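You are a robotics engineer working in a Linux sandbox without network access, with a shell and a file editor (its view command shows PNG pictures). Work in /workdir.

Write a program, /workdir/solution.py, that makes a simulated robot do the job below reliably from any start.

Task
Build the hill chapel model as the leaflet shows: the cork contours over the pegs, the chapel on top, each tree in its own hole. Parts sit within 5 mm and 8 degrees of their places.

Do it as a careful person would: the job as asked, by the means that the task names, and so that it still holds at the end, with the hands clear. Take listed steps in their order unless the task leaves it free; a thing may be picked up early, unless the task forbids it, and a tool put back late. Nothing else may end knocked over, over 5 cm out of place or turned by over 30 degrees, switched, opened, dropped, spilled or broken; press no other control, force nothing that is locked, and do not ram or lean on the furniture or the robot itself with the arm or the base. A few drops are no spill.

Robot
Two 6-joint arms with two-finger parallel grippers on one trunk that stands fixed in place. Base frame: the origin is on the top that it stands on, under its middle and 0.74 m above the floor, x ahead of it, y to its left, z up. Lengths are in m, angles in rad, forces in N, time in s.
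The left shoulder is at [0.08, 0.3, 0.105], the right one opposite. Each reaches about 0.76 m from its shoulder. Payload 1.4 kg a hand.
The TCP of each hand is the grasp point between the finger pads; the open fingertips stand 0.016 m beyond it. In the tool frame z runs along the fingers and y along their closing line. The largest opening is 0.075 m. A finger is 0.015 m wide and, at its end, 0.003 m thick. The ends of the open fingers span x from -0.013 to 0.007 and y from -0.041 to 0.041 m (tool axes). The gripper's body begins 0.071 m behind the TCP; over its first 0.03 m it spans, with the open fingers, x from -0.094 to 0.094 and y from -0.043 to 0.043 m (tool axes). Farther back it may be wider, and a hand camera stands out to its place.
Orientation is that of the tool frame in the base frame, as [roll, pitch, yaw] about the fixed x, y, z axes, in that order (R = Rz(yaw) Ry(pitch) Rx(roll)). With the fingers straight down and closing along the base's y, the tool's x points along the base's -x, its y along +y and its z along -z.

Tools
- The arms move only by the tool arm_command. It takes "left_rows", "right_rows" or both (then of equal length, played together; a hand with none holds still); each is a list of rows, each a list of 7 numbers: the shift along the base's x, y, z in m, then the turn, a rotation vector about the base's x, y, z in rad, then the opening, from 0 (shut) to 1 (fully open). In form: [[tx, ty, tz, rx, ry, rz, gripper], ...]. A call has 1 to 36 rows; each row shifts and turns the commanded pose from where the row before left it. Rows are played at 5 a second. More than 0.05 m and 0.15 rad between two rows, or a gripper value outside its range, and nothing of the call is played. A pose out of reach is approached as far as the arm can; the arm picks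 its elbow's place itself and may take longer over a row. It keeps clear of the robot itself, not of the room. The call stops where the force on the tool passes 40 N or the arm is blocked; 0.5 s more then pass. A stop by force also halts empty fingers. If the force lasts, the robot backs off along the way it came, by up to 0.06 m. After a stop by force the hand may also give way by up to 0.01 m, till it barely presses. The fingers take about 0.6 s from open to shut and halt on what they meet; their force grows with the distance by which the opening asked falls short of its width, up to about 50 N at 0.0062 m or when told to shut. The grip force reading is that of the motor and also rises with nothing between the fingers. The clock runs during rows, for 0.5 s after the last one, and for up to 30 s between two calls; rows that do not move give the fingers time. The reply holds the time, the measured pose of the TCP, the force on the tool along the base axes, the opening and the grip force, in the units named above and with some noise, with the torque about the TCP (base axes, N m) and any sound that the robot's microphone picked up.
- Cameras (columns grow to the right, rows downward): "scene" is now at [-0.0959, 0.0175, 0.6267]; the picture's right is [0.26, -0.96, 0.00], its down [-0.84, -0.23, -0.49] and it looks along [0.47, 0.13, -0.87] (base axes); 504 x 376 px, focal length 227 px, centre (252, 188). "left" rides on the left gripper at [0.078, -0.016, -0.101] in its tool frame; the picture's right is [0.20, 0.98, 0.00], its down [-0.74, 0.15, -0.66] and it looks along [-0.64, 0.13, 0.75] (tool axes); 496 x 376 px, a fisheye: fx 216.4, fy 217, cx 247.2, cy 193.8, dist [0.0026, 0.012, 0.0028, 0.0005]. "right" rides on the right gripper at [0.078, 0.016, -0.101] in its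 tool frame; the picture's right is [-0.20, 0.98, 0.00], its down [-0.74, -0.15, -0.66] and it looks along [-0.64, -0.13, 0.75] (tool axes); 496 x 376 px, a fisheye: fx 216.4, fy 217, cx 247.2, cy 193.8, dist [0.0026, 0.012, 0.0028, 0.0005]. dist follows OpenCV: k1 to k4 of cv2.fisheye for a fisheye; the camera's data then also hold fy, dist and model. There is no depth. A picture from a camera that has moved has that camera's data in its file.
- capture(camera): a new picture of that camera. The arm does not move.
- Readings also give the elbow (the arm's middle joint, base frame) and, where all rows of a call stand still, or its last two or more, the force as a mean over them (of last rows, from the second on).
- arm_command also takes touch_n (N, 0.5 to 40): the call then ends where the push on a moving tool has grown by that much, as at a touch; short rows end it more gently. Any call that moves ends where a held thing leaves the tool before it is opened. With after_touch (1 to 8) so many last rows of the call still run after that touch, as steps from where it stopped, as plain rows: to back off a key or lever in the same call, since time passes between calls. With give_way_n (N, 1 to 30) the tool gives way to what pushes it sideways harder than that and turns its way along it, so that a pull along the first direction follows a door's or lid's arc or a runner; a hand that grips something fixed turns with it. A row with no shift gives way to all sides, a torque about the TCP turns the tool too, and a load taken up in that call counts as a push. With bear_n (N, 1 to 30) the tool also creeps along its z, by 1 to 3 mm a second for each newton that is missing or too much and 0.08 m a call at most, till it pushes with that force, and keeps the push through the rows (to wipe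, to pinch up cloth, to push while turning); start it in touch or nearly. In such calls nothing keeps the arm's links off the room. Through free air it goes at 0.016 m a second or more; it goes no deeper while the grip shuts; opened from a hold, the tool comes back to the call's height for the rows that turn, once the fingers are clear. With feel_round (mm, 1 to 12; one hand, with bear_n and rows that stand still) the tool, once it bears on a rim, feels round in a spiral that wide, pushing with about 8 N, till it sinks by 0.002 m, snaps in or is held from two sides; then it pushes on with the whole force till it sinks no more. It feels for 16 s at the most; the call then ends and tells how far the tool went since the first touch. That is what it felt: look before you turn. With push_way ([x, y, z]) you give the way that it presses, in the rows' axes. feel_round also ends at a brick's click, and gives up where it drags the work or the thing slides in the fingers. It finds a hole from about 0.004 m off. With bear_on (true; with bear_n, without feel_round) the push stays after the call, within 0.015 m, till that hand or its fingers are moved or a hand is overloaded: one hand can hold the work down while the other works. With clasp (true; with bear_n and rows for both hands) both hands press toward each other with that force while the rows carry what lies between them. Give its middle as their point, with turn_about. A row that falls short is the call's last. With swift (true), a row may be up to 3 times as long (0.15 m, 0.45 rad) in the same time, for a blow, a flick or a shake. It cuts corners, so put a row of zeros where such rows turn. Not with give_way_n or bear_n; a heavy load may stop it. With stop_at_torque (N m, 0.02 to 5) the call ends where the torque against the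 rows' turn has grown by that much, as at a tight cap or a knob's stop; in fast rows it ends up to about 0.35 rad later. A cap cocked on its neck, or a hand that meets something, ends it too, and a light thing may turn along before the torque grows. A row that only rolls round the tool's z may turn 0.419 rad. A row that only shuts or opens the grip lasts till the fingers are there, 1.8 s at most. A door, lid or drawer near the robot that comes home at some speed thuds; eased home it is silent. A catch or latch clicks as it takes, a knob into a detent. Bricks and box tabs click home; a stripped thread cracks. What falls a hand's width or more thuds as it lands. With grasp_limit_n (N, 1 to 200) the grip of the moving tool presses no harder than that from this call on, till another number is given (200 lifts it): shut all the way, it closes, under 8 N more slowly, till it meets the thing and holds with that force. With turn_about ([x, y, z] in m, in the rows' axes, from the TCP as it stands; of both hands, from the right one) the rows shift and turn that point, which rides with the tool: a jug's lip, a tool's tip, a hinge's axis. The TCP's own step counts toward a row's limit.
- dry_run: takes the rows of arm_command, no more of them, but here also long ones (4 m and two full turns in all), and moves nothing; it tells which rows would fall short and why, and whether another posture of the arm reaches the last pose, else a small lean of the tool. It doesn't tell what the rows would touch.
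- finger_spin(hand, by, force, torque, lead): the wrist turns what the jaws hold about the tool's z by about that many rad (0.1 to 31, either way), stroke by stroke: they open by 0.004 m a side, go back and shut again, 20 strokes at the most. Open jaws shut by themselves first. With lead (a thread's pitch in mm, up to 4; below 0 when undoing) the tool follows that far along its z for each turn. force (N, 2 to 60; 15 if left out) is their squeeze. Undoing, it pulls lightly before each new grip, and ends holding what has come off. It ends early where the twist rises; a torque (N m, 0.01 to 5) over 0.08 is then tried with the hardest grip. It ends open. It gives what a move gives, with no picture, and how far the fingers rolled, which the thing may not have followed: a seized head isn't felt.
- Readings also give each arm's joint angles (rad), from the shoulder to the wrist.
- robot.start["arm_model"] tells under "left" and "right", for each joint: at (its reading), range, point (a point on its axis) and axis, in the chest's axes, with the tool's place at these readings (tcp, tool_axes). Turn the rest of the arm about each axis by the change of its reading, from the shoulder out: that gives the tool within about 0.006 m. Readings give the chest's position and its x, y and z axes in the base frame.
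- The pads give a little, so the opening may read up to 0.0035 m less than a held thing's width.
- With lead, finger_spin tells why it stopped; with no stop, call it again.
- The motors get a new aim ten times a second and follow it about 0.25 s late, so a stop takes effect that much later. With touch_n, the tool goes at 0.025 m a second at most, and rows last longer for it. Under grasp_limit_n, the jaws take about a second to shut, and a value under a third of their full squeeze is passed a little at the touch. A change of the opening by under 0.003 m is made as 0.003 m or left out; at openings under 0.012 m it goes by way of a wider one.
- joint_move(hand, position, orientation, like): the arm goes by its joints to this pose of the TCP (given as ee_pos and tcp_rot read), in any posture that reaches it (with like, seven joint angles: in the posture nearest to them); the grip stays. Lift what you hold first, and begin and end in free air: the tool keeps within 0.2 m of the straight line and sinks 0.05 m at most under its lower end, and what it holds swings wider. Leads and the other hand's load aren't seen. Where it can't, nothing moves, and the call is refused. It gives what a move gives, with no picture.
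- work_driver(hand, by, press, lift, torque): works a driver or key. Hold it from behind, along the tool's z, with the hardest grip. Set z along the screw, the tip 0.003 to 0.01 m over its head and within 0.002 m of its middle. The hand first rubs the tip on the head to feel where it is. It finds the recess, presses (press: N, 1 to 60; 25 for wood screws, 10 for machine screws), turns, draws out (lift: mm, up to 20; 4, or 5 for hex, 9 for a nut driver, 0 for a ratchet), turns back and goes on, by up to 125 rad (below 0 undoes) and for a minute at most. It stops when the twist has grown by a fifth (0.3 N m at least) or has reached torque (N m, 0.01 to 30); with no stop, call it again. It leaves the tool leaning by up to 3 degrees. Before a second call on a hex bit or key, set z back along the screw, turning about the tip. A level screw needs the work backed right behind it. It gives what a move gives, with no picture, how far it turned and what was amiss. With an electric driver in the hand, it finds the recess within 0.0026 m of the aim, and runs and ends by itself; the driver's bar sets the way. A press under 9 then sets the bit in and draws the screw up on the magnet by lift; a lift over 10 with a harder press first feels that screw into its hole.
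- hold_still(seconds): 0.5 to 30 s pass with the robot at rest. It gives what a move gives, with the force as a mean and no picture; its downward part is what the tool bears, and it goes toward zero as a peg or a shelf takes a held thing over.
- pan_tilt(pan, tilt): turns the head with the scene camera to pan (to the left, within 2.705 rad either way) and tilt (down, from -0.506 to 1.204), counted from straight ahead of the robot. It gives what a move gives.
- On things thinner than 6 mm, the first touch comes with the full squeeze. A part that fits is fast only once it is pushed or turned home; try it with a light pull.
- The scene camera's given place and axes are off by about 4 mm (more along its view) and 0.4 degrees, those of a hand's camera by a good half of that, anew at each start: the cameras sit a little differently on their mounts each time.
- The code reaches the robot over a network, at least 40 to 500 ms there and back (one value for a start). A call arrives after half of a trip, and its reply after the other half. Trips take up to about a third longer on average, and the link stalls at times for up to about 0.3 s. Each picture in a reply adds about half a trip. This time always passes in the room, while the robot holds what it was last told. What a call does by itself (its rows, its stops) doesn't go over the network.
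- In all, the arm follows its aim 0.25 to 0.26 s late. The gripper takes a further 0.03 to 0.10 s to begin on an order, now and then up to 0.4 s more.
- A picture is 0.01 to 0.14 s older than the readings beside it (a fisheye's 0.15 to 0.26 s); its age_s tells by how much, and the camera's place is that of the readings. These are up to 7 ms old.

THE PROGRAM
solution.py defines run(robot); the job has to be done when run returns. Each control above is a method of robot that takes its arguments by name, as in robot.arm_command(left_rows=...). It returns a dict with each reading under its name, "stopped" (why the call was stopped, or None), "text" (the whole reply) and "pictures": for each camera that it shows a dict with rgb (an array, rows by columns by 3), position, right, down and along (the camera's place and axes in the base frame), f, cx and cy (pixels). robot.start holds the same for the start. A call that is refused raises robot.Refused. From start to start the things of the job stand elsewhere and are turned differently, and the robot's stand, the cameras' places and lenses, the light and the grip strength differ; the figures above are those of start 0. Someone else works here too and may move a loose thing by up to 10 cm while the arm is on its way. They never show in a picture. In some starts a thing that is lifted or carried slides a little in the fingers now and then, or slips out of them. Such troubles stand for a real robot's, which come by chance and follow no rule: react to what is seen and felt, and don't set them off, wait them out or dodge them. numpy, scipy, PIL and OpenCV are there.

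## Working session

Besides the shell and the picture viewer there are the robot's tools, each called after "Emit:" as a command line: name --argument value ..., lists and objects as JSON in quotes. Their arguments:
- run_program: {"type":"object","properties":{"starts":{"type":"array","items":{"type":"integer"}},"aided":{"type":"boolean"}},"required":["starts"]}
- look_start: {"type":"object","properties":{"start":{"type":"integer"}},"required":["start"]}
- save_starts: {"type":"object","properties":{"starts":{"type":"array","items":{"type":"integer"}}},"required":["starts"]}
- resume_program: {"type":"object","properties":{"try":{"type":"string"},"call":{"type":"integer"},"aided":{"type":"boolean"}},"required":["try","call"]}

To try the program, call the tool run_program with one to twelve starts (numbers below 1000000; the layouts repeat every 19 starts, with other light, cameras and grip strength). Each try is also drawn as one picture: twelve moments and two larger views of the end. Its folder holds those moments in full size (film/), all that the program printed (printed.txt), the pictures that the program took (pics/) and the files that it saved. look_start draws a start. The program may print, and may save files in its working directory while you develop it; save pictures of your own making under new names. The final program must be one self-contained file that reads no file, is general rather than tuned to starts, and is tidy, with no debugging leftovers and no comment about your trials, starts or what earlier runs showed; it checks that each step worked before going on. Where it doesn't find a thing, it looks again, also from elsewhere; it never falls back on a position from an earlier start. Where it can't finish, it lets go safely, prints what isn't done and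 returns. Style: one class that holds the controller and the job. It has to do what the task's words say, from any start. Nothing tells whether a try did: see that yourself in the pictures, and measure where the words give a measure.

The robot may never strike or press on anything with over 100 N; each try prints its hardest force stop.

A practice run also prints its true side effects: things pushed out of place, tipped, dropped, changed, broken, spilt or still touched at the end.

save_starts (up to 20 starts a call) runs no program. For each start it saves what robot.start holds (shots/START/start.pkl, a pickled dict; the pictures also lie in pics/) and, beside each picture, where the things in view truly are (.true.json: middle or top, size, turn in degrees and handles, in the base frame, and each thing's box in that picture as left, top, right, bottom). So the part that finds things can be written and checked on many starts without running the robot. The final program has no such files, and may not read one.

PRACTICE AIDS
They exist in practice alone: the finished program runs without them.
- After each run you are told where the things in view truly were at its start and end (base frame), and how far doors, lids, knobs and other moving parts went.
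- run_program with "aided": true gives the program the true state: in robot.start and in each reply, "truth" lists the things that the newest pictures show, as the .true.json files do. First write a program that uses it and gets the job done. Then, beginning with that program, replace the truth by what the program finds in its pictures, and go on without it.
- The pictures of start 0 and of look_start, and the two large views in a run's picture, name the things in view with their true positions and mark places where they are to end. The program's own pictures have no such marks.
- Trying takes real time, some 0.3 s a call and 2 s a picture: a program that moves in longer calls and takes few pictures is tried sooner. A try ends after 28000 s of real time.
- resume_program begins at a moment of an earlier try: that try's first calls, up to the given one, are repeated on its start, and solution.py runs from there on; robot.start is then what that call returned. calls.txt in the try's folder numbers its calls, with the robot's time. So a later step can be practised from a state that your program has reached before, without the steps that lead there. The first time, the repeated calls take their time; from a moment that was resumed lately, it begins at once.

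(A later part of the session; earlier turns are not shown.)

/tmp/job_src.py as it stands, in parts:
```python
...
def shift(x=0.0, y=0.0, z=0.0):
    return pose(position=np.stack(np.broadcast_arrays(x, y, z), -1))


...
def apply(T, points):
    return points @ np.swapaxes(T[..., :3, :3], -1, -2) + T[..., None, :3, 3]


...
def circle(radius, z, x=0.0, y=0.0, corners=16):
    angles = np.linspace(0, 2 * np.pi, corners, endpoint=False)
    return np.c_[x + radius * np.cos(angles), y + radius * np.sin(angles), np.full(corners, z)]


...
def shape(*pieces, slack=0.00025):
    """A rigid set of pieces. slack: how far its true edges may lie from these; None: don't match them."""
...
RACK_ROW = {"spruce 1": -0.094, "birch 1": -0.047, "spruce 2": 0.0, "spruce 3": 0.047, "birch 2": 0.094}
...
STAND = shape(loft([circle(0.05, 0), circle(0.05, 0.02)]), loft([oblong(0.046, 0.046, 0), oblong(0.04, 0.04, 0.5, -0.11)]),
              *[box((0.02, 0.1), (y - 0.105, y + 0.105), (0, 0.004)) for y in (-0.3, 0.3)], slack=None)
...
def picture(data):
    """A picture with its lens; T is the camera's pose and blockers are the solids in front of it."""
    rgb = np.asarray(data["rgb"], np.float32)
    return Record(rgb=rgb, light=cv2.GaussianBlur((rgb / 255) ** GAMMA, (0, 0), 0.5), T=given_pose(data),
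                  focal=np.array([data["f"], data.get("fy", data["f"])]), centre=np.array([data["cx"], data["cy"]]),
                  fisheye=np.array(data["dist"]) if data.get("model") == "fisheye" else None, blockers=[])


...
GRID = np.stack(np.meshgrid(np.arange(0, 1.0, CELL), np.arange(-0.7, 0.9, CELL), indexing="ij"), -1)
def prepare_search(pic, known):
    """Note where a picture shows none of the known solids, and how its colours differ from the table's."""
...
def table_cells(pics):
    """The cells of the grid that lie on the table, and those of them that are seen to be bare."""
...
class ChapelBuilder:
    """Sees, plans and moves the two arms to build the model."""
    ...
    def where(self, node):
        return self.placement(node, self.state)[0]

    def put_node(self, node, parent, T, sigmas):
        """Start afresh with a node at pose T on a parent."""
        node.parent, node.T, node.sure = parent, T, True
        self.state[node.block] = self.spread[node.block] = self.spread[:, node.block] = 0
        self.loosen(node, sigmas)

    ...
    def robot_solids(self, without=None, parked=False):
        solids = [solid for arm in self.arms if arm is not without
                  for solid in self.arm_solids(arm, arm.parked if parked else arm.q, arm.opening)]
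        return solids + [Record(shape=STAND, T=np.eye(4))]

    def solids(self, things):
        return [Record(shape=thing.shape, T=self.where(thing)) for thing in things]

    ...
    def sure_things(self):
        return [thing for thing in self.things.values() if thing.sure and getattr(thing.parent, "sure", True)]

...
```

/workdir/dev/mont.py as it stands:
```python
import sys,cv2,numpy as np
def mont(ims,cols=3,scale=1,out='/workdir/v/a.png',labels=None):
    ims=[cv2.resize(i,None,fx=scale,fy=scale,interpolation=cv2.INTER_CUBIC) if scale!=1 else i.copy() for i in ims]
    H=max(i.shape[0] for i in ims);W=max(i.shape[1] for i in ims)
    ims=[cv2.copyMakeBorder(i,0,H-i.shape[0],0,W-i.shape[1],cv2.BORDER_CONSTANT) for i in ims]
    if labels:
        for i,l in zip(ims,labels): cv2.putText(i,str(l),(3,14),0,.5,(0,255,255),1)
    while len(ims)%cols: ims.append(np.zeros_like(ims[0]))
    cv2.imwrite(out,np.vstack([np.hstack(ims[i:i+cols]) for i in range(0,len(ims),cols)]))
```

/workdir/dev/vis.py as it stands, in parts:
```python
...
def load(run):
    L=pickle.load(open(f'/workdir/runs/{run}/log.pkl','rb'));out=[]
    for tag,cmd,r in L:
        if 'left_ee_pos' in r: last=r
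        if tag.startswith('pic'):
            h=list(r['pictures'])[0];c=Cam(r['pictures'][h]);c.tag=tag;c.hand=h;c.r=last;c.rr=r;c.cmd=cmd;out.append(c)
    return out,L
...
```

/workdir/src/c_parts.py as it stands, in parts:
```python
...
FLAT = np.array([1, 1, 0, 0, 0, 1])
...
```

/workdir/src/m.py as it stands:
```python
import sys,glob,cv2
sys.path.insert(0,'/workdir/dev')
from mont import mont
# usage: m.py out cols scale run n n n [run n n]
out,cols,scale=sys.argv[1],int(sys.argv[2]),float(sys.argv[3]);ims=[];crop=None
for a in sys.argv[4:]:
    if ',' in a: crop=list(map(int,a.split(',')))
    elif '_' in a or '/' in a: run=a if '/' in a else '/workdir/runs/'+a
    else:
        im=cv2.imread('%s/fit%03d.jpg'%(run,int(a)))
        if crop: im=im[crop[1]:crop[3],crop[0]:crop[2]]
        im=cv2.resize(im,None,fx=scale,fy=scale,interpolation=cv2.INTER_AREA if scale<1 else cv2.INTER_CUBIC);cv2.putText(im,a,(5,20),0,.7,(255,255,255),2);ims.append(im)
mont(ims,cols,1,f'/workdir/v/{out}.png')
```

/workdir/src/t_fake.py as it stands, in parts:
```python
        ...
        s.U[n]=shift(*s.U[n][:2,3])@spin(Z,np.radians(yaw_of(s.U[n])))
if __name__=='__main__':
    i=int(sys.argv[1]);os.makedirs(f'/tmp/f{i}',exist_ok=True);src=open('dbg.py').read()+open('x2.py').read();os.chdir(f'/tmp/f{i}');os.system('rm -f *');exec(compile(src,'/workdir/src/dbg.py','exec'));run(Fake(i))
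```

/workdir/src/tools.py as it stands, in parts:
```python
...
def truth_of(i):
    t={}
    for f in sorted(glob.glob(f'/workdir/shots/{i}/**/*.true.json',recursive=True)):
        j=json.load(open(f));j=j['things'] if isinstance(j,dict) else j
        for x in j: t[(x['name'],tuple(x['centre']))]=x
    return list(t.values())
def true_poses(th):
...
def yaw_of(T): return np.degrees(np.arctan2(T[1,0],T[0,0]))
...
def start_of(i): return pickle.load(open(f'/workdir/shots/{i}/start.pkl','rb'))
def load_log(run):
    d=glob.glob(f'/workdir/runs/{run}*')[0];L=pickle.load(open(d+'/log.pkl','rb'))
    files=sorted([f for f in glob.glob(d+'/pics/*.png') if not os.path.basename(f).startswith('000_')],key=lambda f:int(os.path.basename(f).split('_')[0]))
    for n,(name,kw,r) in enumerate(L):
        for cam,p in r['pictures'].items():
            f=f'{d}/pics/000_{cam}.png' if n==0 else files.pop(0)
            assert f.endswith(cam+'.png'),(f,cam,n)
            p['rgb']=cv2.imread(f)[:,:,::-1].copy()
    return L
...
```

```bash
cd /workdir/src; export OMP_NUM_THREADS=1
cat > t3.py <<'E'
from tools import *
def setup(i):
    S=start_of(i);b=ChapelBuilder(Record(start=S));U=true_poses(truth_of(i))
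    for n,T in U.items(): b.put_node(b.things[n],None,T,FLAT*.001)
    if 'rack' in U:
        for n,x in RACK_ROW.items(): b.put_node(b.things[n],b.rack,shift(x,0,.004),FLAT*.001)
    p=picture(S['pictures']['scene']);p.blockers=b.robot_solids();prepare_search(p,p.blockers);b.table,b.bare=table_cells([p])
    for a in b.arms: a.q=a.parked;a.causes[:]=0
    return b,U
E
cat > t4.py <<'E'
from t3 import *
def top(b,S=420,extra=()):
    im=np.full((int(1.0*S),int(1.3*S),3),255,np.uint8)
    px=lambda P:np.c_[(0.8-P[:,1])*S,(0.9-P[:,0])*S].astype(np.int32)
    for m,c in((b.table,(240,240,240)),(b.bare,(220,240,220))):
        for u in px(GRID[m]): cv2.circle(im,tuple(map(int,u)),1,c,-1)
    for a in b.arms:
        c=px(b.where(a.parent)[None,:3,3])[0]
        for r in (.05,.2,.5,.65): cv2.circle(im,tuple(map(int,c)),int(r*S),(200,200,200),1)
    for s in b.solids(b.sure_things())+[Record(shape=STAND,T=np.eye(4))]+list(extra):
        for p in s.shape.pieces:
            for q in (p,*p.holes):
                cv2.polylines(im,[cv2.convexHull(px(apply(s.T,q.rings.reshape(-1,3))))],True,getattr(s,'col',(0,0,0)),1)
    return im
if __name__=='__main__':
    ims=[]
    for i in map(int,sys.argv[2:]):
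        b,U=setup(i);im=top(b);cv2.putText(im,str(i),(5,20),0,.7,(0,0,255));ims.append(im)
        print(i,{n:(T[:2,3].round(3).tolist(),round(yaw_of(T))) for n,T in U.items() if ' ' not in n})
    mont(ims,3,1,f'/workdir/v/{sys.argv[1]}.png')
E
python3 t4.py c10 0 1 2 3 4 5 6 7 8; python3 t4.py c11 9 10 11 12 13 14 15 16 17 18
```

```text
0 {'baseboard': ([0.368, 0.253], 41), 'largest': ([0.516, 0.466], 46), 'large': ([0.121, 0.127], 42), 'medium': ([0.231, -0.012], 34), 'small': ([0.631, 0.334], 53), 'smallest': ([0.298, -0.136], 34), 'nave': ([0.481, 0.061], 44), 'tower': ([0.572, 0.124], 53), 'spire': ([0.632, 0.188], 21), 'leaflet': ([0.293, 0.569], 31), 'rack': ([0.484, 0.152], 45)}
1 {'baseboard': ([0.435, -0.065], 3), 'largest': ([0.722, -0.054], -5), 'large': ([0.187, -0.009], -13), 'medium': ([0.169, -0.194], 1), 'small': ([0.726, -0.233], 3), 'smallest': ([0.221, -0.311], 2), 'nave': ([0.352, -0.302], 7), 'tower': ([0.433, -0.306], -5), 'spire': ([0.611, -0.229], 1), 'leaflet': ([0.557, 0.231], -20), 'rack': ([0.45, -0.235], 0)}
2 {'baseboard': ([0.339, 0.238], 55), 'largest': ([0.536, 0.45], 54), 'large': ([0.086, 0.096], 44), 'medium': ([0.228, 0.028], 35), 'small': ([0.678, 0.302], 76), 'smallest': ([0.384, -0.041], 57), 'nave': ([0.505, 0.045], 43), 'tower': ([0.552, 0.128], 37), 'spire': ([0.63, 0.186], 67), 'leaflet': ([0.274, 0.599], 22), 'rack': ([0.484, 0.152], 45)}
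3 {'baseboard': ([0.375, 0.245], 51), 'largest': ([0.567, 0.481], 40), 'large': ([0.126, 0.105], 77), 'medium': ([0.212, -0.06], 48), 'small': ([0.65, 0.258], 35), 'smallest': ([0.321, -0.129], 45), 'nave': ([0.449, 0.021], 36), 'tower': ([0.503, 0.065], 37), 'spire': ([0.587, 0.143], 55), 'leaflet': ([0.384, 0.622], 34), 'rack': ([0.484, 0.152], 45)}
4 {'baseboard': ([0.359, 0.251], 57), 'largest': ([0.529, 0.524], 31), 'large': ([0.148, 0.108], 40), 'medium': ([0.233, -0.028], 39), 'small': ([0.707, 0.332], 52), 'smallest': ([0.33, -0.121], 43), 'nave': ([0.469, 0.041], 20), 'tower': ([0.554, 0.135], 42), 'spire': ([0.65, 0.173], 45), 'leaflet': ([0.351, 0.636], 39), 'rack': ([0.484, 0.152], 45)}
5 {'baseboard': ([0.365, 0.231], 43), 'largest': ([0.535, 0.487], 38), 'large': ([0.099, 0.107], 43), 'medium': ([0.229, -0.008], 51), 'small': ([0.705, 0.359], 71), 'smallest': ([0.329, -0.106], 58), 'nave': ([0.441, -0.015], 54), 'tower': ([0.646, 0.201], 38), 'spire': ([0.542, 0.145], 81), 'leaflet': ([0.353, 0.589], 43), 'rack': ([0.484, 0.152], 45)}
6 {'baseboard': ([0.334, 0.235], 48), 'largest': ([0.571, 0.49], 69), 'large': ([0.099, 0.122], 34), 'medium': ([0.23, -0.021], 49), 'small': ([0.692, 0.306], 57), 'smallest': ([0.311, -0.139], 43), 'nave': ([0.509, 0.05], 28), 'tower': ([0.545, 0.118], 26), 'spire': ([0.615, 0.229], 39), 'leaflet': ([0.234, 0.587], 31), 'rack': ([0.484, 0.152], 45)}
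7 {'baseboard': ([0.365, 0.244], 43), 'largest': ([0.554, 0.516], 34), 'large': ([0.15, 0.088], 50), 'medium': ([0.239, -0.031], 41), 'small': ([0.666, 0.294], 73), 'smallest': ([0.367, -0.077], 39), 'nave': ([0.472, 0.03], 27), 'tower': ([0.562, 0.135], 61), 'spire': ([0.619, 0.15], 26), 'leaflet': ([0.344, 0.65], 26), 'rack': ([0.484, 0.152], 45)}
8 {'baseboard': ([0.354, 0.245], 38), 'largest': ([0.531, 0.45], 45), 'large': ([0.128, 0.111], 52), 'medium': ([0.231, -0.006], 48), 'small': ([0.668, 0.295], 52), 'smallest': ([0.324, -0.089], 39), 'nave': ([0.431, -0.015], 82), 'tower': ([0.466, 0.056], 71), 'spire': ([0.582, 0.12], 69), 'leaflet': ([0.395, 0.643], 31), 'rack': ([0.484, 0.152], 45)}
9 {'baseboard': ([0.364, 0.265], 46), 'largest': ([0.54, 0.521], 36), 'large': ([0.116, 0.142], 29), 'medium': ([0.249, 0.016], 40), 'small': ([0.689, 0.284], 48), 'smallest': ([0.319, -0.115], 64), 'nave': ([0.501, 0.051], 15), 'tower': ([0.572, 0.265], 59), 'spire': ([0.587, 0.146], 46), 'leaflet': ([0.306, 0.605], 44), 'rack': ([0.484, 0.152], 45)}
10 {'baseboard': ([0.329, 0.235], 51), 'largest': ([0.511, 0.428], 45), 'large': ([0.121, 0.089], 34), 'medium': ([0.26, -0.002], 44), 'small': ([0.677, 0.286], 64), 'smallest': ([0.337, -0.086], 46), 'nave': ([0.438, -0.012], 43), 'tower': ([0.508, 0.075], 39), 'spire': ([0.564, 0.101], 37), 'leaflet': ([0.368, 0.624], 38), 'rack': ([0.484, 0.152], 45)}
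11 {'baseboard': ([0.331, 0.23], 41), 'largest': ([0.516, 0.508], 39), 'large': ([0.111, 0.072], 41), 'medium': ([0.207, -0.061], 51), 'small': ([0.657, 0.332], 66), 'smallest': ([0.379, -0.068], 47), 'nave': ([0.475, 0.046], 68), 'tower': ([0.594, 0.256], 42), 'spire': ([0.585, 0.186], 69), 'leaflet': ([0.367, 0.638], 42), 'rack': ([0.484, 0.152], 45)}
12 {'baseboard': ([0.363, 0.25], 60), 'largest': ([0.528, 0.511], 44), 'large': ([0.108, 0.108], 27), 'medium': ([0.247, -0.007], 42), 'small': ([0.638, 0.353], 13), 'smallest': ([0.302, -0.111], 47), 'nave': ([0.505, 0.038], 49), 'tower': ([0.542, 0.104], 38), 'spire': ([0.613, 0.191], 55), 'leaflet': ([0.299, 0.622], 23), 'rack': ([0.484, 0.152], 45)}
13 {'baseboard': ([0.333, 0.225], 50), 'largest': ([0.491, 0.457], 46), 'large': ([0.132, 0.073], 41), 'medium': ([0.225, -0.051], 44), 'small': ([0.705, 0.308], 36), 'smallest': ([0.362, -0.086], 50), 'nave': ([0.478, 0.033], 24), 'tower': ([0.548, 0.125], 29), 'spire': ([0.603, 0.17], 34), 'leaflet': ([0.309, 0.63], 22), 'rack': ([0.484, 0.152], 45)}
14 {'baseboard': ([0.423, -0.086], 0), 'largest': ([0.731, -0.066], 1), 'large': ([0.152, -0.002], 37), 'medium': ([0.17, -0.18], 0), 'small': ([0.703, -0.302], 8), 'smallest': ([0.171, -0.298], 12), 'nave': ([0.368, -0.303], -7), 'tower': ([0.585, -0.303], 4), 'spire': ([0.624, -0.178], 8), 'leaflet': ([0.724, 0.195], -11), 'rack': ([0.45, -0.235], 0)}
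15 {'baseboard': ([0.337, 0.237], 46), 'largest': ([0.543, 0.499], 39), 'large': ([0.105, 0.088], 64), 'medium': ([0.245, -0.017], 46), 'small': ([0.68, 0.285], 75), 'smallest': ([0.363, -0.054], 50), 'nave': ([0.476, 0.037], 26), 'tower': ([0.586, 0.114], 42), 'spire': ([0.615, 0.154], 49), 'leaflet': ([0.378, 0.625], 36), 'rack': ([0.484, 0.152], 45)}
16 {'baseboard': ([0.353, 0.227], 43), 'largest': ([0.516, 0.429], 40), 'large': ([0.082, 0.124], 38), 'medium': ([0.224, 0.014], 58), 'small': ([0.644, 0.243], 51), 'smallest': ([0.303, -0.125], 41), 'nave': ([0.459, 0.009], 68), 'tower': ([0.523, 0.101], 25), 'spire': ([0.601, 0.151], 66), 'leaflet': ([0.39, 0.637], 29), 'rack': ([0.484, 0.152], 45)}
17 {'baseboard': ([0.361, 0.243], 59), 'largest': ([0.517, 0.506], 31), 'large': ([0.094, 0.122], 14), 'medium': ([0.264, -0.016], 47), 'small': ([0.651, 0.25], 61), 'smallest': ([0.36, -0.086], 44), 'nave': ([0.437, 0.02], 44), 'tower': ([0.561, 0.112], 17), 'spire': ([0.615, 0.149], 59), 'leaflet': ([0.283, 0.638], 32), 'rack': ([0.484, 0.152], 45)}
18 {'baseboard': ([0.366, 0.246], 54), 'largest': ([0.496, 0.537], 39), 'large': ([0.092, 0.14], 26), 'medium': ([0.243, -0.015], 44), 'small': ([0.659, 0.352], 73), 'smallest': ([0.293, -0.115], 44), 'nave': ([0.47, 0.028], 30), 'tower': ([0.583, 0.245], 38), 'spire': ([0.607, 0.15], 30), 'leaflet': ([0.345, 0.643], 45), 'rack': ([0.484, 0.152], 45)}
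```

View /workdir/v/c10.png

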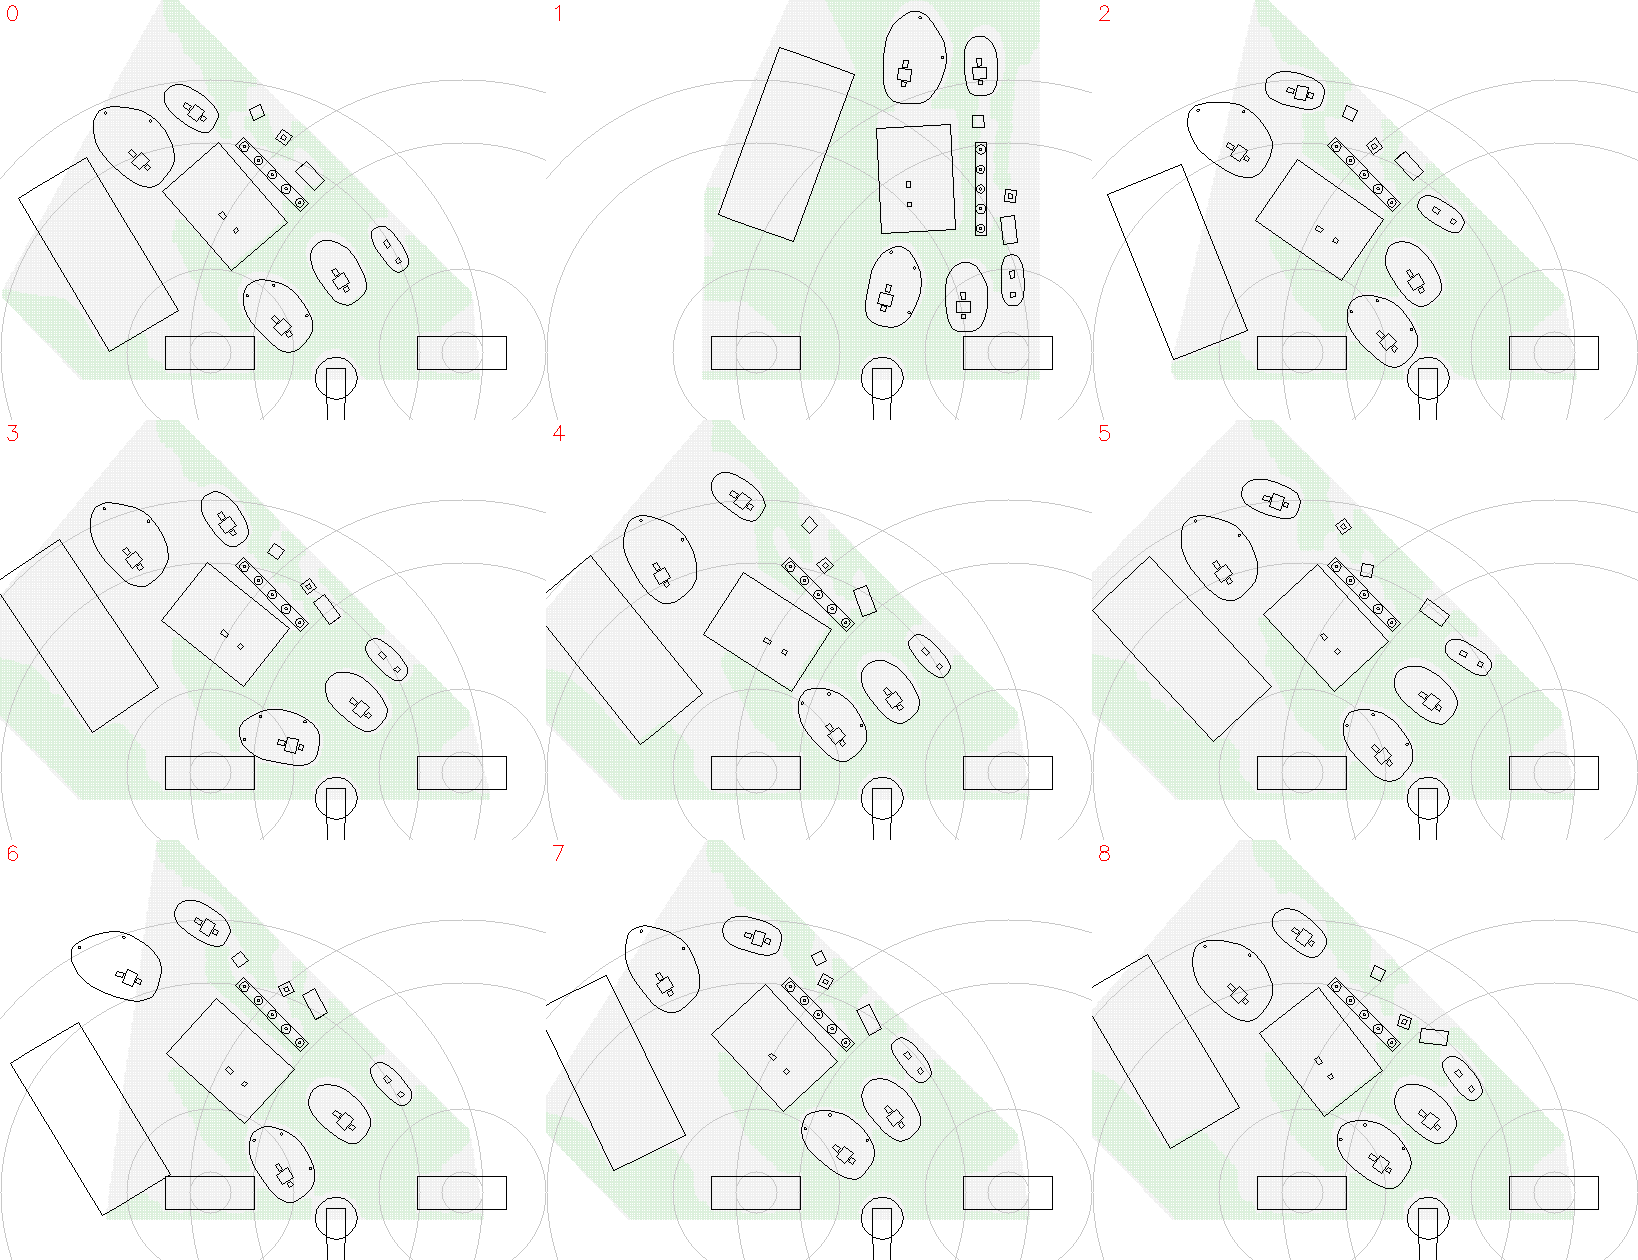

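View /workdir/v/c11.png

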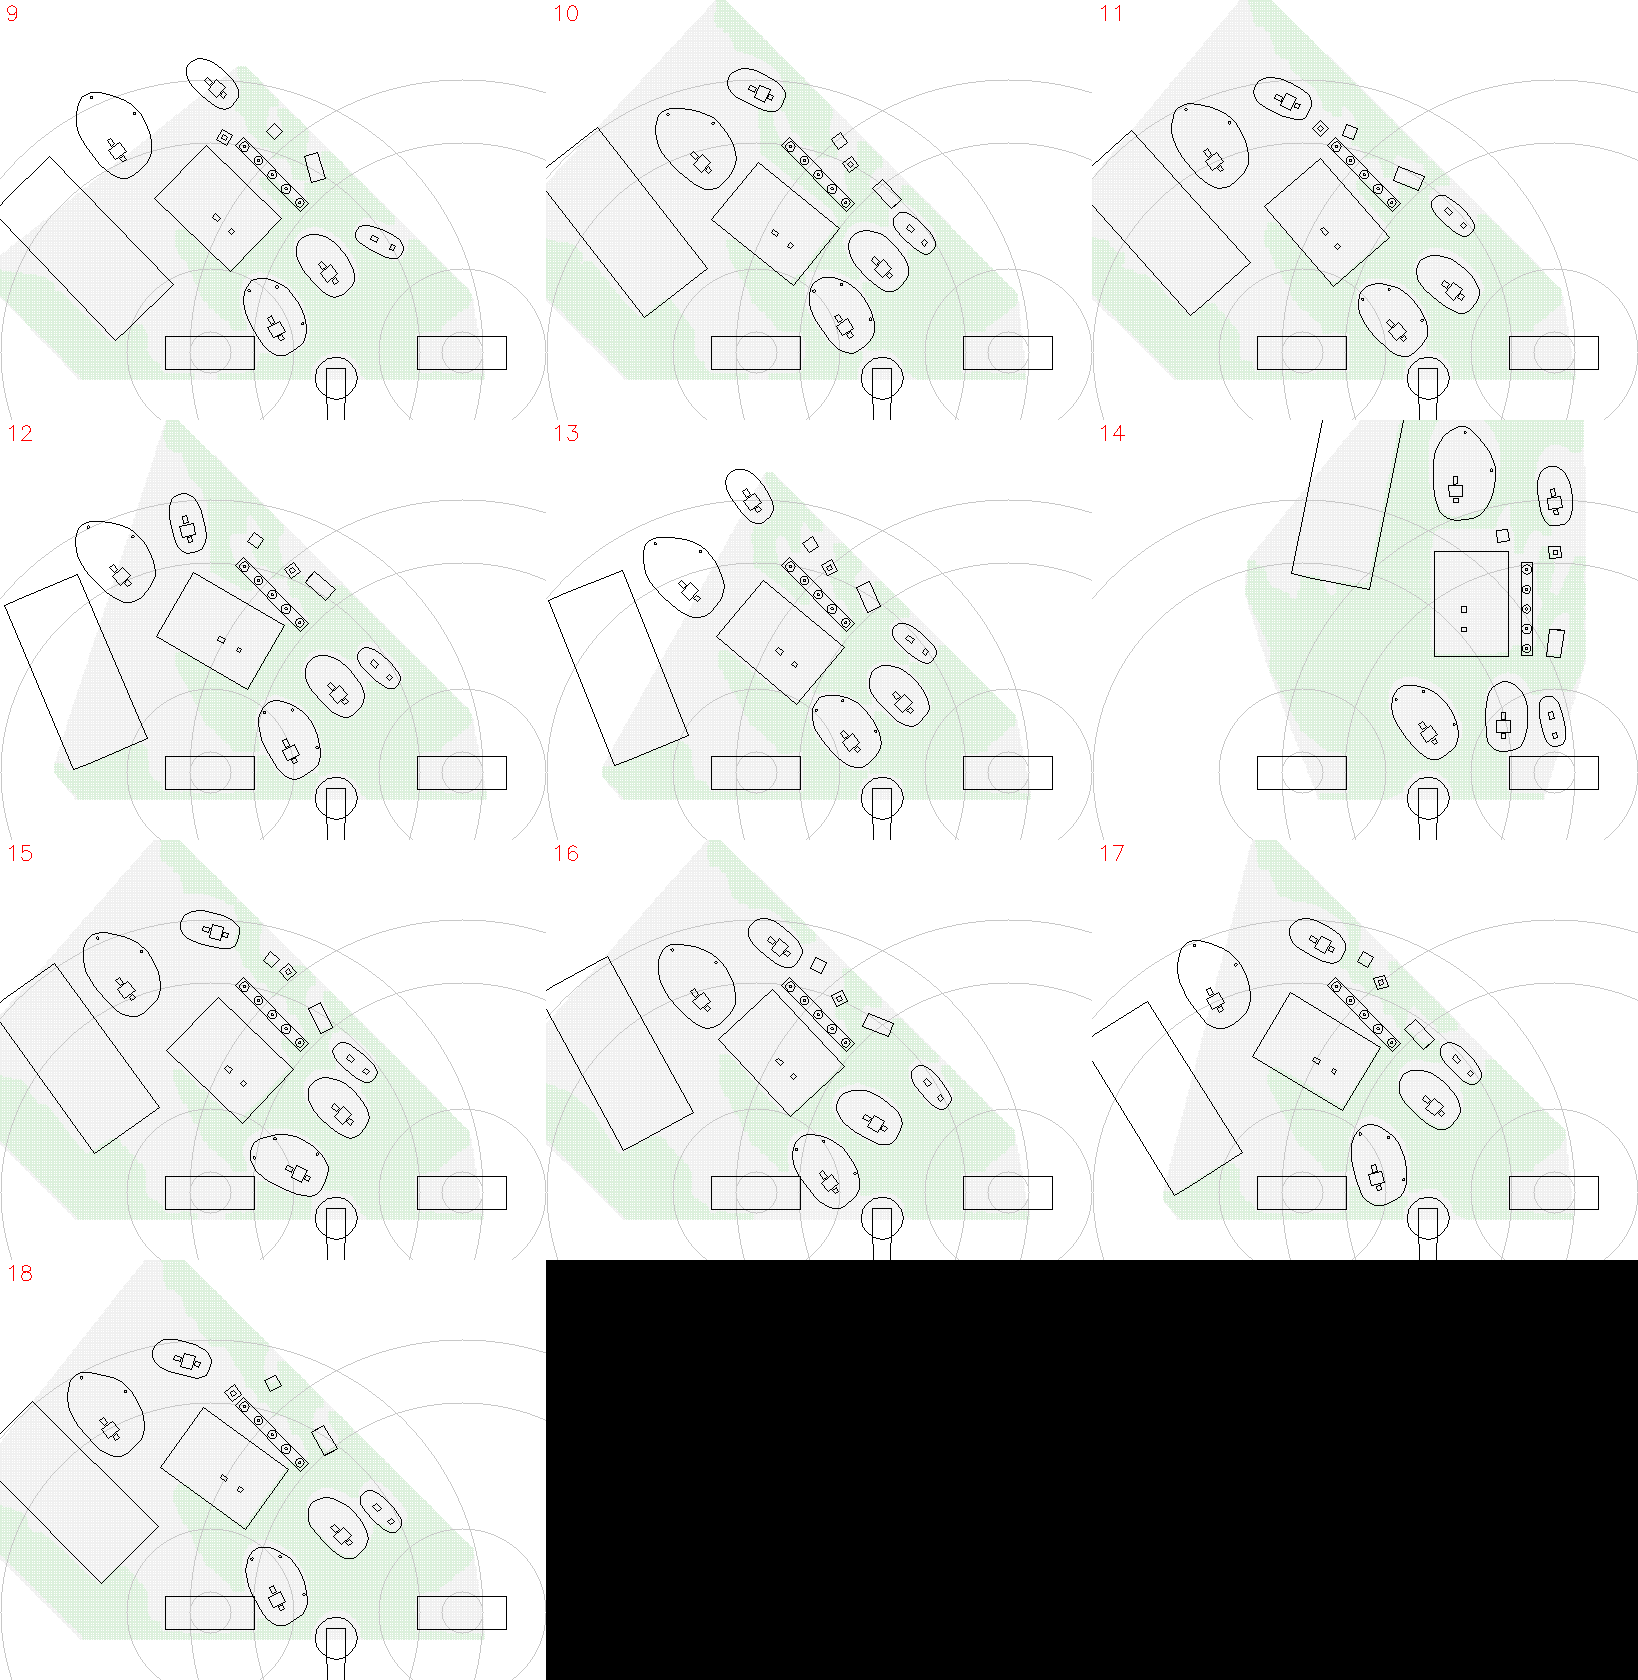

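```bash
cd /workdir/runs; sed -n '/^ *5[0-9] /,/^ *7[0-9] /p' 013_start2/log.txt | cut -c1-200 | head -40; cat 013_start2/calls.txt | sed -n 58,68p | cut -c1-250; ls -la --time-style=full-iso 013_start*/log.txt 013_start*/pics/000_scene.png; grep -n "take\b.*nave\|take.*spruce" 013_start0/log.txt
```

```text
 50    76       look 0.82 large 225/312 | upd 0.0 -0.0 -0.0 -0.0 -0.0 -0.0 | off 0.1 -0.6 38.8 0.5 -0.1 -0.2
 51    78       glide 0.4 -0.5 -0.9 0.3 0.2 -0.1 F [-0. -0.  1.] open 57.4
 53    81     glide -1.7 0.4 0.1 -0.1 -0.0 0.1 F [-4.  2. -3.] open 66.5
 54    81     look 0.88 large 110/112 nave 23/59 | upd 0.8 -0.7 4.7 0.1 -0.0 0.2 | off 0.0 -0.7 0.6 -0.0 -0.0 -0.2
 54    81 mount medium medium at (0.000, 0.000)
 54    81   plan left at [-36.2   2.5  19. ] z [-0.  -0.3 -1. ] spot None
 54    81   take left medium
 55    88     travel left True [-65.1   4.8 107.   51.3   1.1  -9.1] err [-1.4  5.1 -3.2  1.4 -1.  -7.3]
 56    88     look 0.83 baseboard 53/95 medium 318/329 birch 1 15/28 tower 20/36 nave 13/53 | upd 3.9 0.2 1.0 -0.1 0.5 0.0
 57    90     glide 0.3 -1.6 -0.3 0.1 0.0 0.1 F [ 0. -0.  2.] open 61.6
 58    90     look 0.82 medium 330/347 tower 11/34 nave 12/51 | upd -0.4 1.0 -0.6 -0.1 -0.1 -0.2
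 60    92     settle -0.7 -1.8 -1.0 0.1 0.1 -0.1 => 0.3 -1.7 1.0 0.1 -0.3 0.4 n 2 F [ 2. -1.  0.]
 61    93     glide -0.1 -0.1 1.5 0.1 -0.1 -0.1 F [-0. -1.  3.] open 61.6
 61    93     settle -0.1 -0.1 1.5 0.1 -0.1 -0.1 => -0.1 -0.1 1.5 0.1 -0.1 -0.1 n 0 F [-0. -1.  3.]
 63    97     glide 0.7 -0.7 -1.4 -0.0 -0.1 -0.0 F [-0.  1. -2.] open 44.5
 63    97   put left medium at (0.000, 0.000)
 63    97     carry left
 64    99       STOPPED stopped in row 10 (left hand): the held thing left the tool; the commanded pose is now the measured one
 64    99       travel left False [-18.9  -5.2  98.3  71.1  -4.6  16.5] err [-140.    44.   -26.9  -18.6   20.8  -75.6]
 64    99     carry -> None
 64    99   put -> False
 64    99   find medium
 64    99     search medium 226.2 23.6 0.0 0.0 0.0 35.5
 64    99   plan left at [-36.2   2.5  19. ] z [-0.  -0.3 -1. ] spot None
 64    99   take left medium
 65   103     travel left True [-64.9   5.  107.1  51.1   1.1  -9.1] err [ 12.9  21.8 -15.7  -6.5   1.3  16. ]
 66   103     look 0.44 baseboard 10/97 largest 3/52 large 0/25 rack 28/77 birch 1 16/29 birch 2 9/19 tower 21/38 nave 15/54 LOST medium | upd 0.4 0.1 -0.1 -0.1 0.1 -0.1
 66   103   take -> False
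 66   103   find medium
 66   103     search medium False
 67   108     travel left True [-66.7  -0.8  91.4  75.2  14.6 -50.9] err [ 14.1  21.9 -14.3  -7.3  -7.3  14. ]
 68   108     look 0.70 baseboard 74/176 largest 49/109 | upd -0.3 0.3 -0.5 0.1 0.0 0.1
 68   108     search medium False
 69   111     travel left True [-63.9 -15.1 101.8  82.5   3.5 -27.7] err [  9.   19.  -16.   -5.4   9.6   4.4]
 70   111     look 0.72 baseboard 115/198 largest 78/139 | upd 0.4 -0.0 -0.2 0.1 0.0 0.1
58 89.8 s capture
59 91.1 s arm_command
60 92.1 s arm_command
61 93.3 s arm_command
62 94.8 s arm_command
63 96.8 s arm_command
64 99.4 s arm_command
65 103.2 s arm_command
66 103.3 s capture
67 107.5 s arm_command
68 107.6 s capture
-rw-r--r-- 1 agent agent  42482 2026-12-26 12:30:16.930420787 +0000 013_start0/log.txt
-rw-r--r-- 1 agent agent 258859 1970-01-01 00:00:00.000000000 +0000 013_start0/pics/000_scene.png
-rw-r--r-- 1 agent agent   9802 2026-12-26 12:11:24.658385779 +0000 013_start2/log.txt
-rw-r--r-- 1 agent agent 316405 1970-01-01 00:00:00.000000000 +0000 013_start2/pics/000_scene.png
-rw-r--r-- 1 agent agent   1172 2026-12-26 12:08:36.766380588 +0000 013_start5/log.txt
-rw-r--r-- 1 agent agent 316598 1970-01-01 00:00:00.000000000 +0000 013_start5/pics/000_scene.png
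180:144   226   take left nave
250:214   315   take left nave
334:292   427   take left spruce 1
346:302   445   take left spruce 1
410:369   544   take left spruce 2
422:378   563   take left spruce 2
456:413   614   take left spruce 3
468:422   629   take left spruce 3
```

```bash
cd /workdir/runs; sed -n '178,215p;334,410p' 013_start0/log.txt | cut -c1-190 | sed 's/   */ /g'
```

```text
144 226 mount nave nave at (0.025, 0.000)
144 226 plan left at [-5.9 0. 20.2] z [ 0.6 0. -0.8] spot None
144 226 take left nave
145 232 travel left True [-39.1 49.5 44.9 82.3 36.3 -84. ] err [-2.3 -4.6 5. -0.4 -4.4 -6.2]
146 232 look 0.83 nave 124/170 | upd -0.1 2.6 1.1 -0.2 0.2 0.2
147 234 glide -0.1 -2.6 -0.4 -0.2 -0.0 -0.0 F [ 1. -0. 2.] open 53.8
148 234 look 0.71 baseboard 56/98 spruce 1 29/54 nave 122/193 | upd 0.0 0.8 0.3 -0.2 0.1 -0.1
149 236 settle 0.2 -3.2 -0.2 -0.2 -0.2 -0.3 => -0.6 -0.3 0.7 0.5 -0.1 -0.1 n 1 F [-1. 1. -0.]
150 237 glide 1.1 1.6 -0.2 0.2 -0.2 -0.1 F [-0. -1. 1.] open 53.8
151 238 settle 1.1 1.6 -0.1 0.2 -0.2 -0.1 => 0.4 1.3 -0.7 0.1 0.0 -0.1 n 1 F [-3. 2. -0.]
153 242 glide 1.7 2.6 0.3 -0.1 0.2 0.4 F [-5. 5. -2.] open 31.8
153 242 put left nave at (0.025, 0.000)
153 242 carry left
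154 245 travel left True [-17.2 -2.1 99.2 64.4 30.9 -55.4] err [ 0.6 14.7 -14.1 3.1 -0.2 -1.4]
155 245 look 0.81 nave 65/125 | upd -1.9 0.6 0.8 0.4 -0.2 0.3
155 245 lower left
156 248 glide -0.9 -0.5 1.1 -0.1 -0.1 0.1 F [ 1. -1. 1.] open 31.8
157 248 look 0.77 small 73/124 nave 69/123 | upd -0.3 -0.0 0.4 0.1 -0.0 -0.0 | off -0.9 -0.9 19.3 -0.2 -0.2 0.2
158 250 settle -0.9 -0.9 4.3 -0.2 -0.2 0.2 => 0.4 -0.4 0.0 0.2 0.5 0.3 n 1 F [-2. 0. 2.]
159 250 look 0.78 small 79/134 nave 65/122 | upd -0.1 0.0 0.1 0.0 -0.0 -0.0 | off 0.1 0.1 14.5 0.3 0.4 0.3
159 250 settle 0.1 0.1 0.0 0.3 0.4 0.3 => 0.1 0.1 0.0 0.3 0.4 0.3 n 0 F 0
160 251 settle 0.1 0.1 6.5 0.3 0.4 0.3 => 2.2 0.8 2.2 0.4 -0.3 0.4 n 1 F [3. 0. 2.]
161 252 glide 1.9 1.7 2.3 0.6 -0.7 0.2 F [ 2. -2. 2.] open 31.8
163 255 shove 4 2.1 1.9 0.4 0.3 -0.7 0.2 F [0. 0. 5.]
164 255 look 0.77 nave 60/111 | upd -0.2 0.1 0.2 0.1 -0.1 0.0 | off 2.3 1.9 -0.2 0.2 -0.8 0.1
165 257 glide -0.8 0.4 -1.2 0.1 -0.0 -0.0 F [ 0. 0. -3.] open 31.8
166 258 glide -0.7 1.1 -0.8 0.0 -0.1 0.0 F [-2. 2. -1.] open 31.8
167 258 look 0.75 small 72/125 nave 61/132 | upd -0.0 -0.0 0.0 0.0 -0.0 -0.0 | off -0.6 1.4 18.0 0.0 -0.3 0.2
168 260 settle -0.6 1.4 3.0 0.0 -0.3 0.2 => -0.2 0.2 -0.3 -0.2 0.4 0.0 n 1 F [-2. 1. -0.]
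169 260 look 0.78 nave 62/132 | upd -0.1 0.0 0.0 -0.0 -0.0 0.0 | off -0.5 0.1 14.3 -0.2 0.4 0.0
169 260 settle -0.5 0.1 -0.2 -0.2 0.4 0.0 => -0.5 0.1 -0.2 -0.2 0.4 0.0 n 0 F 0
170 262 settle -0.5 0.1 6.3 -0.2 0.4 0.0 => 1.2 -0.1 4.1 -0.2 -0.1 0.1 n 1 F [ 1. -2. 3.]
171 263 glide 2.3 1.8 2.2 0.4 -0.5 0.3 F [1. 1. 1.] open 31.8
173 266 shove 4 2.4 2.0 0.4 0.3 -0.6 0.4 F [0. 1. 4.]
174 266 look 0.77 baseboard 81/143 spire 18/32 nave 60/111 | upd -0.1 -0.0 0.1 0.0 0.0 0.0 | off 2.4 2.1 -0.2 0.3 -0.6 0.2
175 268 glide 0.9 -0.2 -1.1 0.1 0.1 -0.1 F [-0. 0. -2.] open 31.8
176 269 glide 1.0 1.2 0.6 0.2 0.0 0.4 F [-0. 1. -3.] open 31.8
177 269 look 0.76 nave 64/133 | upd 0.0 -0.0 -0.1 0.0 -0.0 0.1 | off 1.0 0.8 19.4 0.2 -0.1 0.4
292 427 take left spruce 1
293 435 travel left True [-36.8 26.5 74.8 69.9 24.8 -67. ] err [-1. -8.3 4.8 -3.5 8.4 -2.7]
294 435 look 0.78 rack 42/87 spruce 1 30/39 nave 13/41 | upd -1.0 1.1 0.1 -0.1 -0.1 -0.1
295 438 glide -2.5 -2.5 1.4 -0.1 -0.2 0.2 F [-0. -1. 2.] open 35.2
296 438 look 0.77 spruce 1 45/53 nave 22/42 | upd 0.0 0.1 -0.4 -0.0 0.0 0.0
297 439 settle -2.3 -2.4 1.1 -0.1 -0.2 0.2 => -0.8 1.0 -1.1 0.3 0.2 0.4 n 1 F [-2. 1. 1.]
298 441 glide 0.6 -0.3 0.7 0.0 -0.1 0.2 F [ 0. -0. 1.] open 35.2
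298 441 settle 0.6 -0.3 0.7 0.0 -0.1 0.2 => 0.6 -0.3 0.7 0.0 -0.1 0.2 n 0 F [ 0. -0. 1.]
301 445 glide 1.1 3.8 -0.2 0.3 0.3 0.1 F [-3. 3. -4.] open 36.2
302 445 look 0.81 spruce 1 33/39 nave 11/41 | upd 1.2 0.3 -3.0 0.1 1.7 -0.7
302 445 take -> False
302 445 plan left at [-4.9 0. 35.6] z [ 0.3 0. -0.9] spot None
302 445 take left spruce 1
303 451 travel left True [-32.5 23.7 77.6 63.7 11. -34.5] err [ -0.8 3.7 -0.8 -12.1 4. 1.2]
304 451 look 0.82 spruce 1 43/43 nave 19/42 | upd 0.0 1.3 1.2 -0.0 1.0 0.1
305 453 glide 0.4 -0.0 -0.0 0.0 -0.2 0.0 F [-1. 0. 1.] open 36.2
306 453 look 0.84 spruce 1 53/55 nave 4/33 | upd 0.3 0.1 -0.4 -0.1 0.3 0.5
306 453 settle 0.8 0.0 -0.3 -0.2 -0.5 0.4 => 0.8 0.0 -0.3 -0.2 -0.5 0.4 n 0 F 0
307 455 glide 0.6 -0.4 0.1 -0.2 -0.2 0.0 F [ 1. -1. 1.] open 36.2
307 455 settle 0.6 -0.4 0.1 -0.2 -0.2 0.0 => 0.6 -0.4 0.1 -0.2 -0.2 0.0 n 0 F [ 1. -1. 1.]
309 458 glide 1.8 2.3 -0.8 0.1 0.1 0.0 F [-0. 1. -2.] open 18.7
309 458 put left spruce at (0.139, -0.025)
309 458 carry left
310 463 travel left True [ 0.2 28.7 66.3 71.7 14.9 -41.5] err [-3.4 -6.1 10.4 -1.7 1.2 -0.8]
311 463 look 0.90 spruce 1 50/57 | upd -1.9 -0.8 -2.1 1.0 -7.4 -0.6
311 463 lower left
312 465 glide -0.6 -2.6 2.3 0.1 0.1 -0.3 F [-9. -2. -3.] open 18.7
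313 465 look 0.80 spruce 1 50/58 nave 22/106 | upd 0.4 -0.1 -1.0 -0.1 -0.6 0.0 | off -1.1 -3.8 20.3 0.5 -0.4 -0.0
314 467 settle -1.1 -3.8 7.3 0.5 -0.4 -0.4 => 0.1 -0.2 0.4 -0.2 0.1 4.2 n 1 F [-8. -0. -3.]
315 467 look 0.77 spruce 1 45/57 nave 23/102 | upd 0.4 -0.0 -0.4 -0.0 0.1 -0.1 | off 0.1 -0.8 14.1 -0.3 0.1 0.0
319 472 settle 0.1 -0.8 1.6 -0.3 0.1 4.2 => -0.7 -0.4 0.4 -0.0 0.5 7.4 n 4 F [-2. -0. -1.]
320 473 settle -0.7 -0.4 6.9 -0.0 0.5 7.4 => -0.9 -0.7 2.0 -0.1 0.6 7.0 n 1 F [-1. 0. 0.]
321 474 glide -1.3 -0.5 7.3 -0.3 -0.3 0.4 F [5. 0. 2.] open 18.7
323 477 shove 4 -1.2 -0.4 4.5 -0.3 -0.4 0.1 F [ 0. -1. 5.]
325 480 shove 8 -1.5 -0.2 4.2 -0.2 -0.1 0.3 F [-4. 1. 8.]
326 480 look 0.80 spruce 1 37/47 nave 30/97 | upd 0.8 0.0 -0.3 -0.2 1.0 0.1 | off -1.7 -1.5 3.8 -0.8 0.7 0.0
327 482 glide -1.7 -0.7 5.2 -0.6 -0.1 0.2 F [ 4. -0. 2.] open 18.7
329 484 shove 5 -1.6 -0.2 3.8 -0.5 -0.1 0.0 F [-2. -1. 6.]
331 487 shove 10 -1.8 -0.6 3.7 -0.5 -0.0 0.1 F [-3. -0. 12.]
333 491 shove 15 -1.6 -0.6 3.7 -0.4 -0.1 0.3 F [ 0. -0. 16.]
335 494 glide -0.4 2.8 2.9 -0.0 -0.3 0.4 F [-6. 1. -3.] open 28.6
336 494 look 0.90 spruce 1 35/38 | upd 0.5 0.6 -0.4 0.3 0.5 -0.1 | off -0.4 -0.1 0.5 -0.6 0.1 0.0
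336 494 mount birch 2 birch at (0.049, -0.086)
336 494 plan left at [-5.3 0. 38.2] z [ 0.4 0. -0.9] spot None
336 494 take left birch 2
337 502 travel left True [-10.9 37.3 58.4 61.9 6.6 -12.5] err [ 3.9 -7.6 -4.5 5.7 0.9 -5.6]
338 502 look 0.87 birch 2 36/47 | upd -0.0 0.9 0.2 -0.1 0.1 -0.1
339 504 glide 1.3 0.5 3.2 -0.0 -0.4 0.5 F [ 0. -1. 2.] open 37.6
340 504 look 0.78 medium 6/44 birch 2 42/55 | upd -0.4 1.3 0.2 -0.1 -0.0 -0.2
342 506 settle 0.9 -0.7 3.1 -0.0 -0.3 0.3 => 0.3 0.1 -0.9 0.2 -0.3 0.2 n 2 F [ 3. -1. 1.]
343 508 glide 1.0 -0.2 1.1 -0.0 -0.2 -0.2 F [-0. -0. 2.] open 37.6
344 509 settle 1.0 -0.2 1.2 -0.0 -0.2 -0.2 => -0.2 0.3 0.5 0.0 0.0 -0.1 n 1 F [ 4. -1. 2.]
346 512 glide 0.1 1.3 -2.2 -0.1 0.3 0.3 F [-0. 0. -3.] open 20.3
346 512 put left birch at (0.049, -0.086)
346 512 carry left
347 517 travel left True [ -7. 18.9 80.8 63.5 -14.7 36.8] err [-1.9 -4.3 6.5 -9.9 5.5 -7.1]
348 517 look 0.83 birch 2 27/53 | upd -0.2 -0.0 -2.7 0.5 3.1 -0.6
348 517 lower left
349 519 glide 0.1 1.0 -0.3 -0.1 -0.1 0.3 F [1. 1. 1.] open 20.3
350 519 look 0.58 smallest 5/28 birch 2 0/0 tower 17/35 nave 109/278 | upd -0.0 -0.0 0.0 0.0 -0.0 -0.0 | off 0.3 1.4 16.1 0.0 -0.1 0.0
351 521 settle 0.3 1.4 3.1 0.0 -0.1 0.3 => 0.2 0.2 0.9 -0.2 -0.2 -0.6 n 1 F [-0. -1. 1.]
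352 521 look 0.58 smallest 6/37 birch 2 0/0 tower 14/31 nave 123/281 | upd 0.0 0.0 0.0 -0.0 0.0 0.0 | off -0.5 0.2 12.2 -0.2 0.0 -0.0
352 521 settle -0.5 0.2 -0.3 -0.2 0.0 -0.6 => -0.5 0.2 -0.3 -0.2 0.0 -0.6 n 0 F 0
353 522 settle -0.5 0.2 6.2 -0.2 0.0 -0.6 => -0.5 0.8 0.2 0.4 0.1 -2.9 n 1 F [-1. 0. 1.]
354 524 glide 0.1 0.3 3.2 -0.2 -0.2 -0.1 F [4. 1. 2.] open 20.3
356 526 shove 4 0.2 0.7 2.2 -0.3 -0.2 -0.0 F [ 3. -0. 9.]
358 529 shove 8 0.4 0.4 2.3 -0.4 -0.2 0.4 F [ 1. 0. 14.]
359 529 look 0.51 smallest 3/70 birch 2 0/0 nave 119/264 | upd -0.0 0.0 0.0 -0.0 -0.0 0.0 | off 0.7 0.5 1.8 -0.5 -0.2 0.0
360 531 glide 0.3 0.4 2.8 -0.4 -0.2 0.4 F [-2. 0. 2.] open 20.3
362 533 shove 5 0.3 0.7 2.0 -0.4 -0.3 0.3 F [-1. -0. 8.]
364 537 shove 10 0.4 0.8 2.1 -0.4 -0.4 0.3 F [-1. 1. 12.]
366 541 shove 15 0.2 0.8 2.1 -0.4 -0.7 0.2 F [-1. -0. 18.]
368 544 glide -2.2 -0.0 -2.8 0.2 0.2 0.2 F [-1. -0. -2.] open 30.2
369 544 look 0.82 smallest 4/17 birch 2 41/51 | upd 3.1 0.4 4.0 0.2 -1.7 -0.4 | off 0.1 0.6 -0.4 -1.5 -0.8 -0.0
369 544 mount spruce 2 spruce at (0.112, 0.013)
369 544 plan left at [-5.3 0. 35.2] z [ 0.4 0. -0.9] spot None
369 544 take left spruce 2
```

```bash
cd /workdir/src; export OMP_NUM_THREADS=1; python3 m.py c12 3 1.2 013_start0 250,200,750,650 148 157 164 296 313 350; python3 - <<'E'
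from tools import *
L=pickle.load(open('/workdir/runs/013_start0/log.pkl','rb'))
for n in (299,308,345,376,385,420,429): print(n,L[n][0],L[n][2].get('left_opening'),L[n][2].get('left_grasp_force'))
for t in truth_of(0): print(t['name'],t['size'] if 'size' in t else t)
E
```

```text
299 arm_command 0.027 50.5
308 arm_command 0.0187 49.7
345 arm_command 0.0203 49.7
376 arm_command 0.0362 0.0
385 arm_command 0.0187 50.1
420 arm_command 0.036 0.1
429 arm_command 0.036 0.0
hill model baseboard [0.25, 0.176, 0.092]
largest cork contour [0.221, 0.148, 0.01]
large cork contour [0.193, 0.124, 0.01]
medium cork contour [0.165, 0.1, 0.01]
small cork contour [0.14, 0.078, 0.01]
smallest cork contour [0.12, 0.054, 0.01]
model chapel nave [0.065, 0.034, 0.044]
model chapel tower [0.028, 0.028, 0.066]
model chapel spire [0.028, 0.028, 0.05]
model spruce [0.02, 0.02, 0.064]
model spruce [0.02, 0.02, 0.064]
model spruce [0.02, 0.02, 0.064]
model birch [0.022, 0.022, 0.05]
model birch [0.022, 0.022, 0.05]
hill chapel leaflet [0.42, 0.193, 0.265]
```

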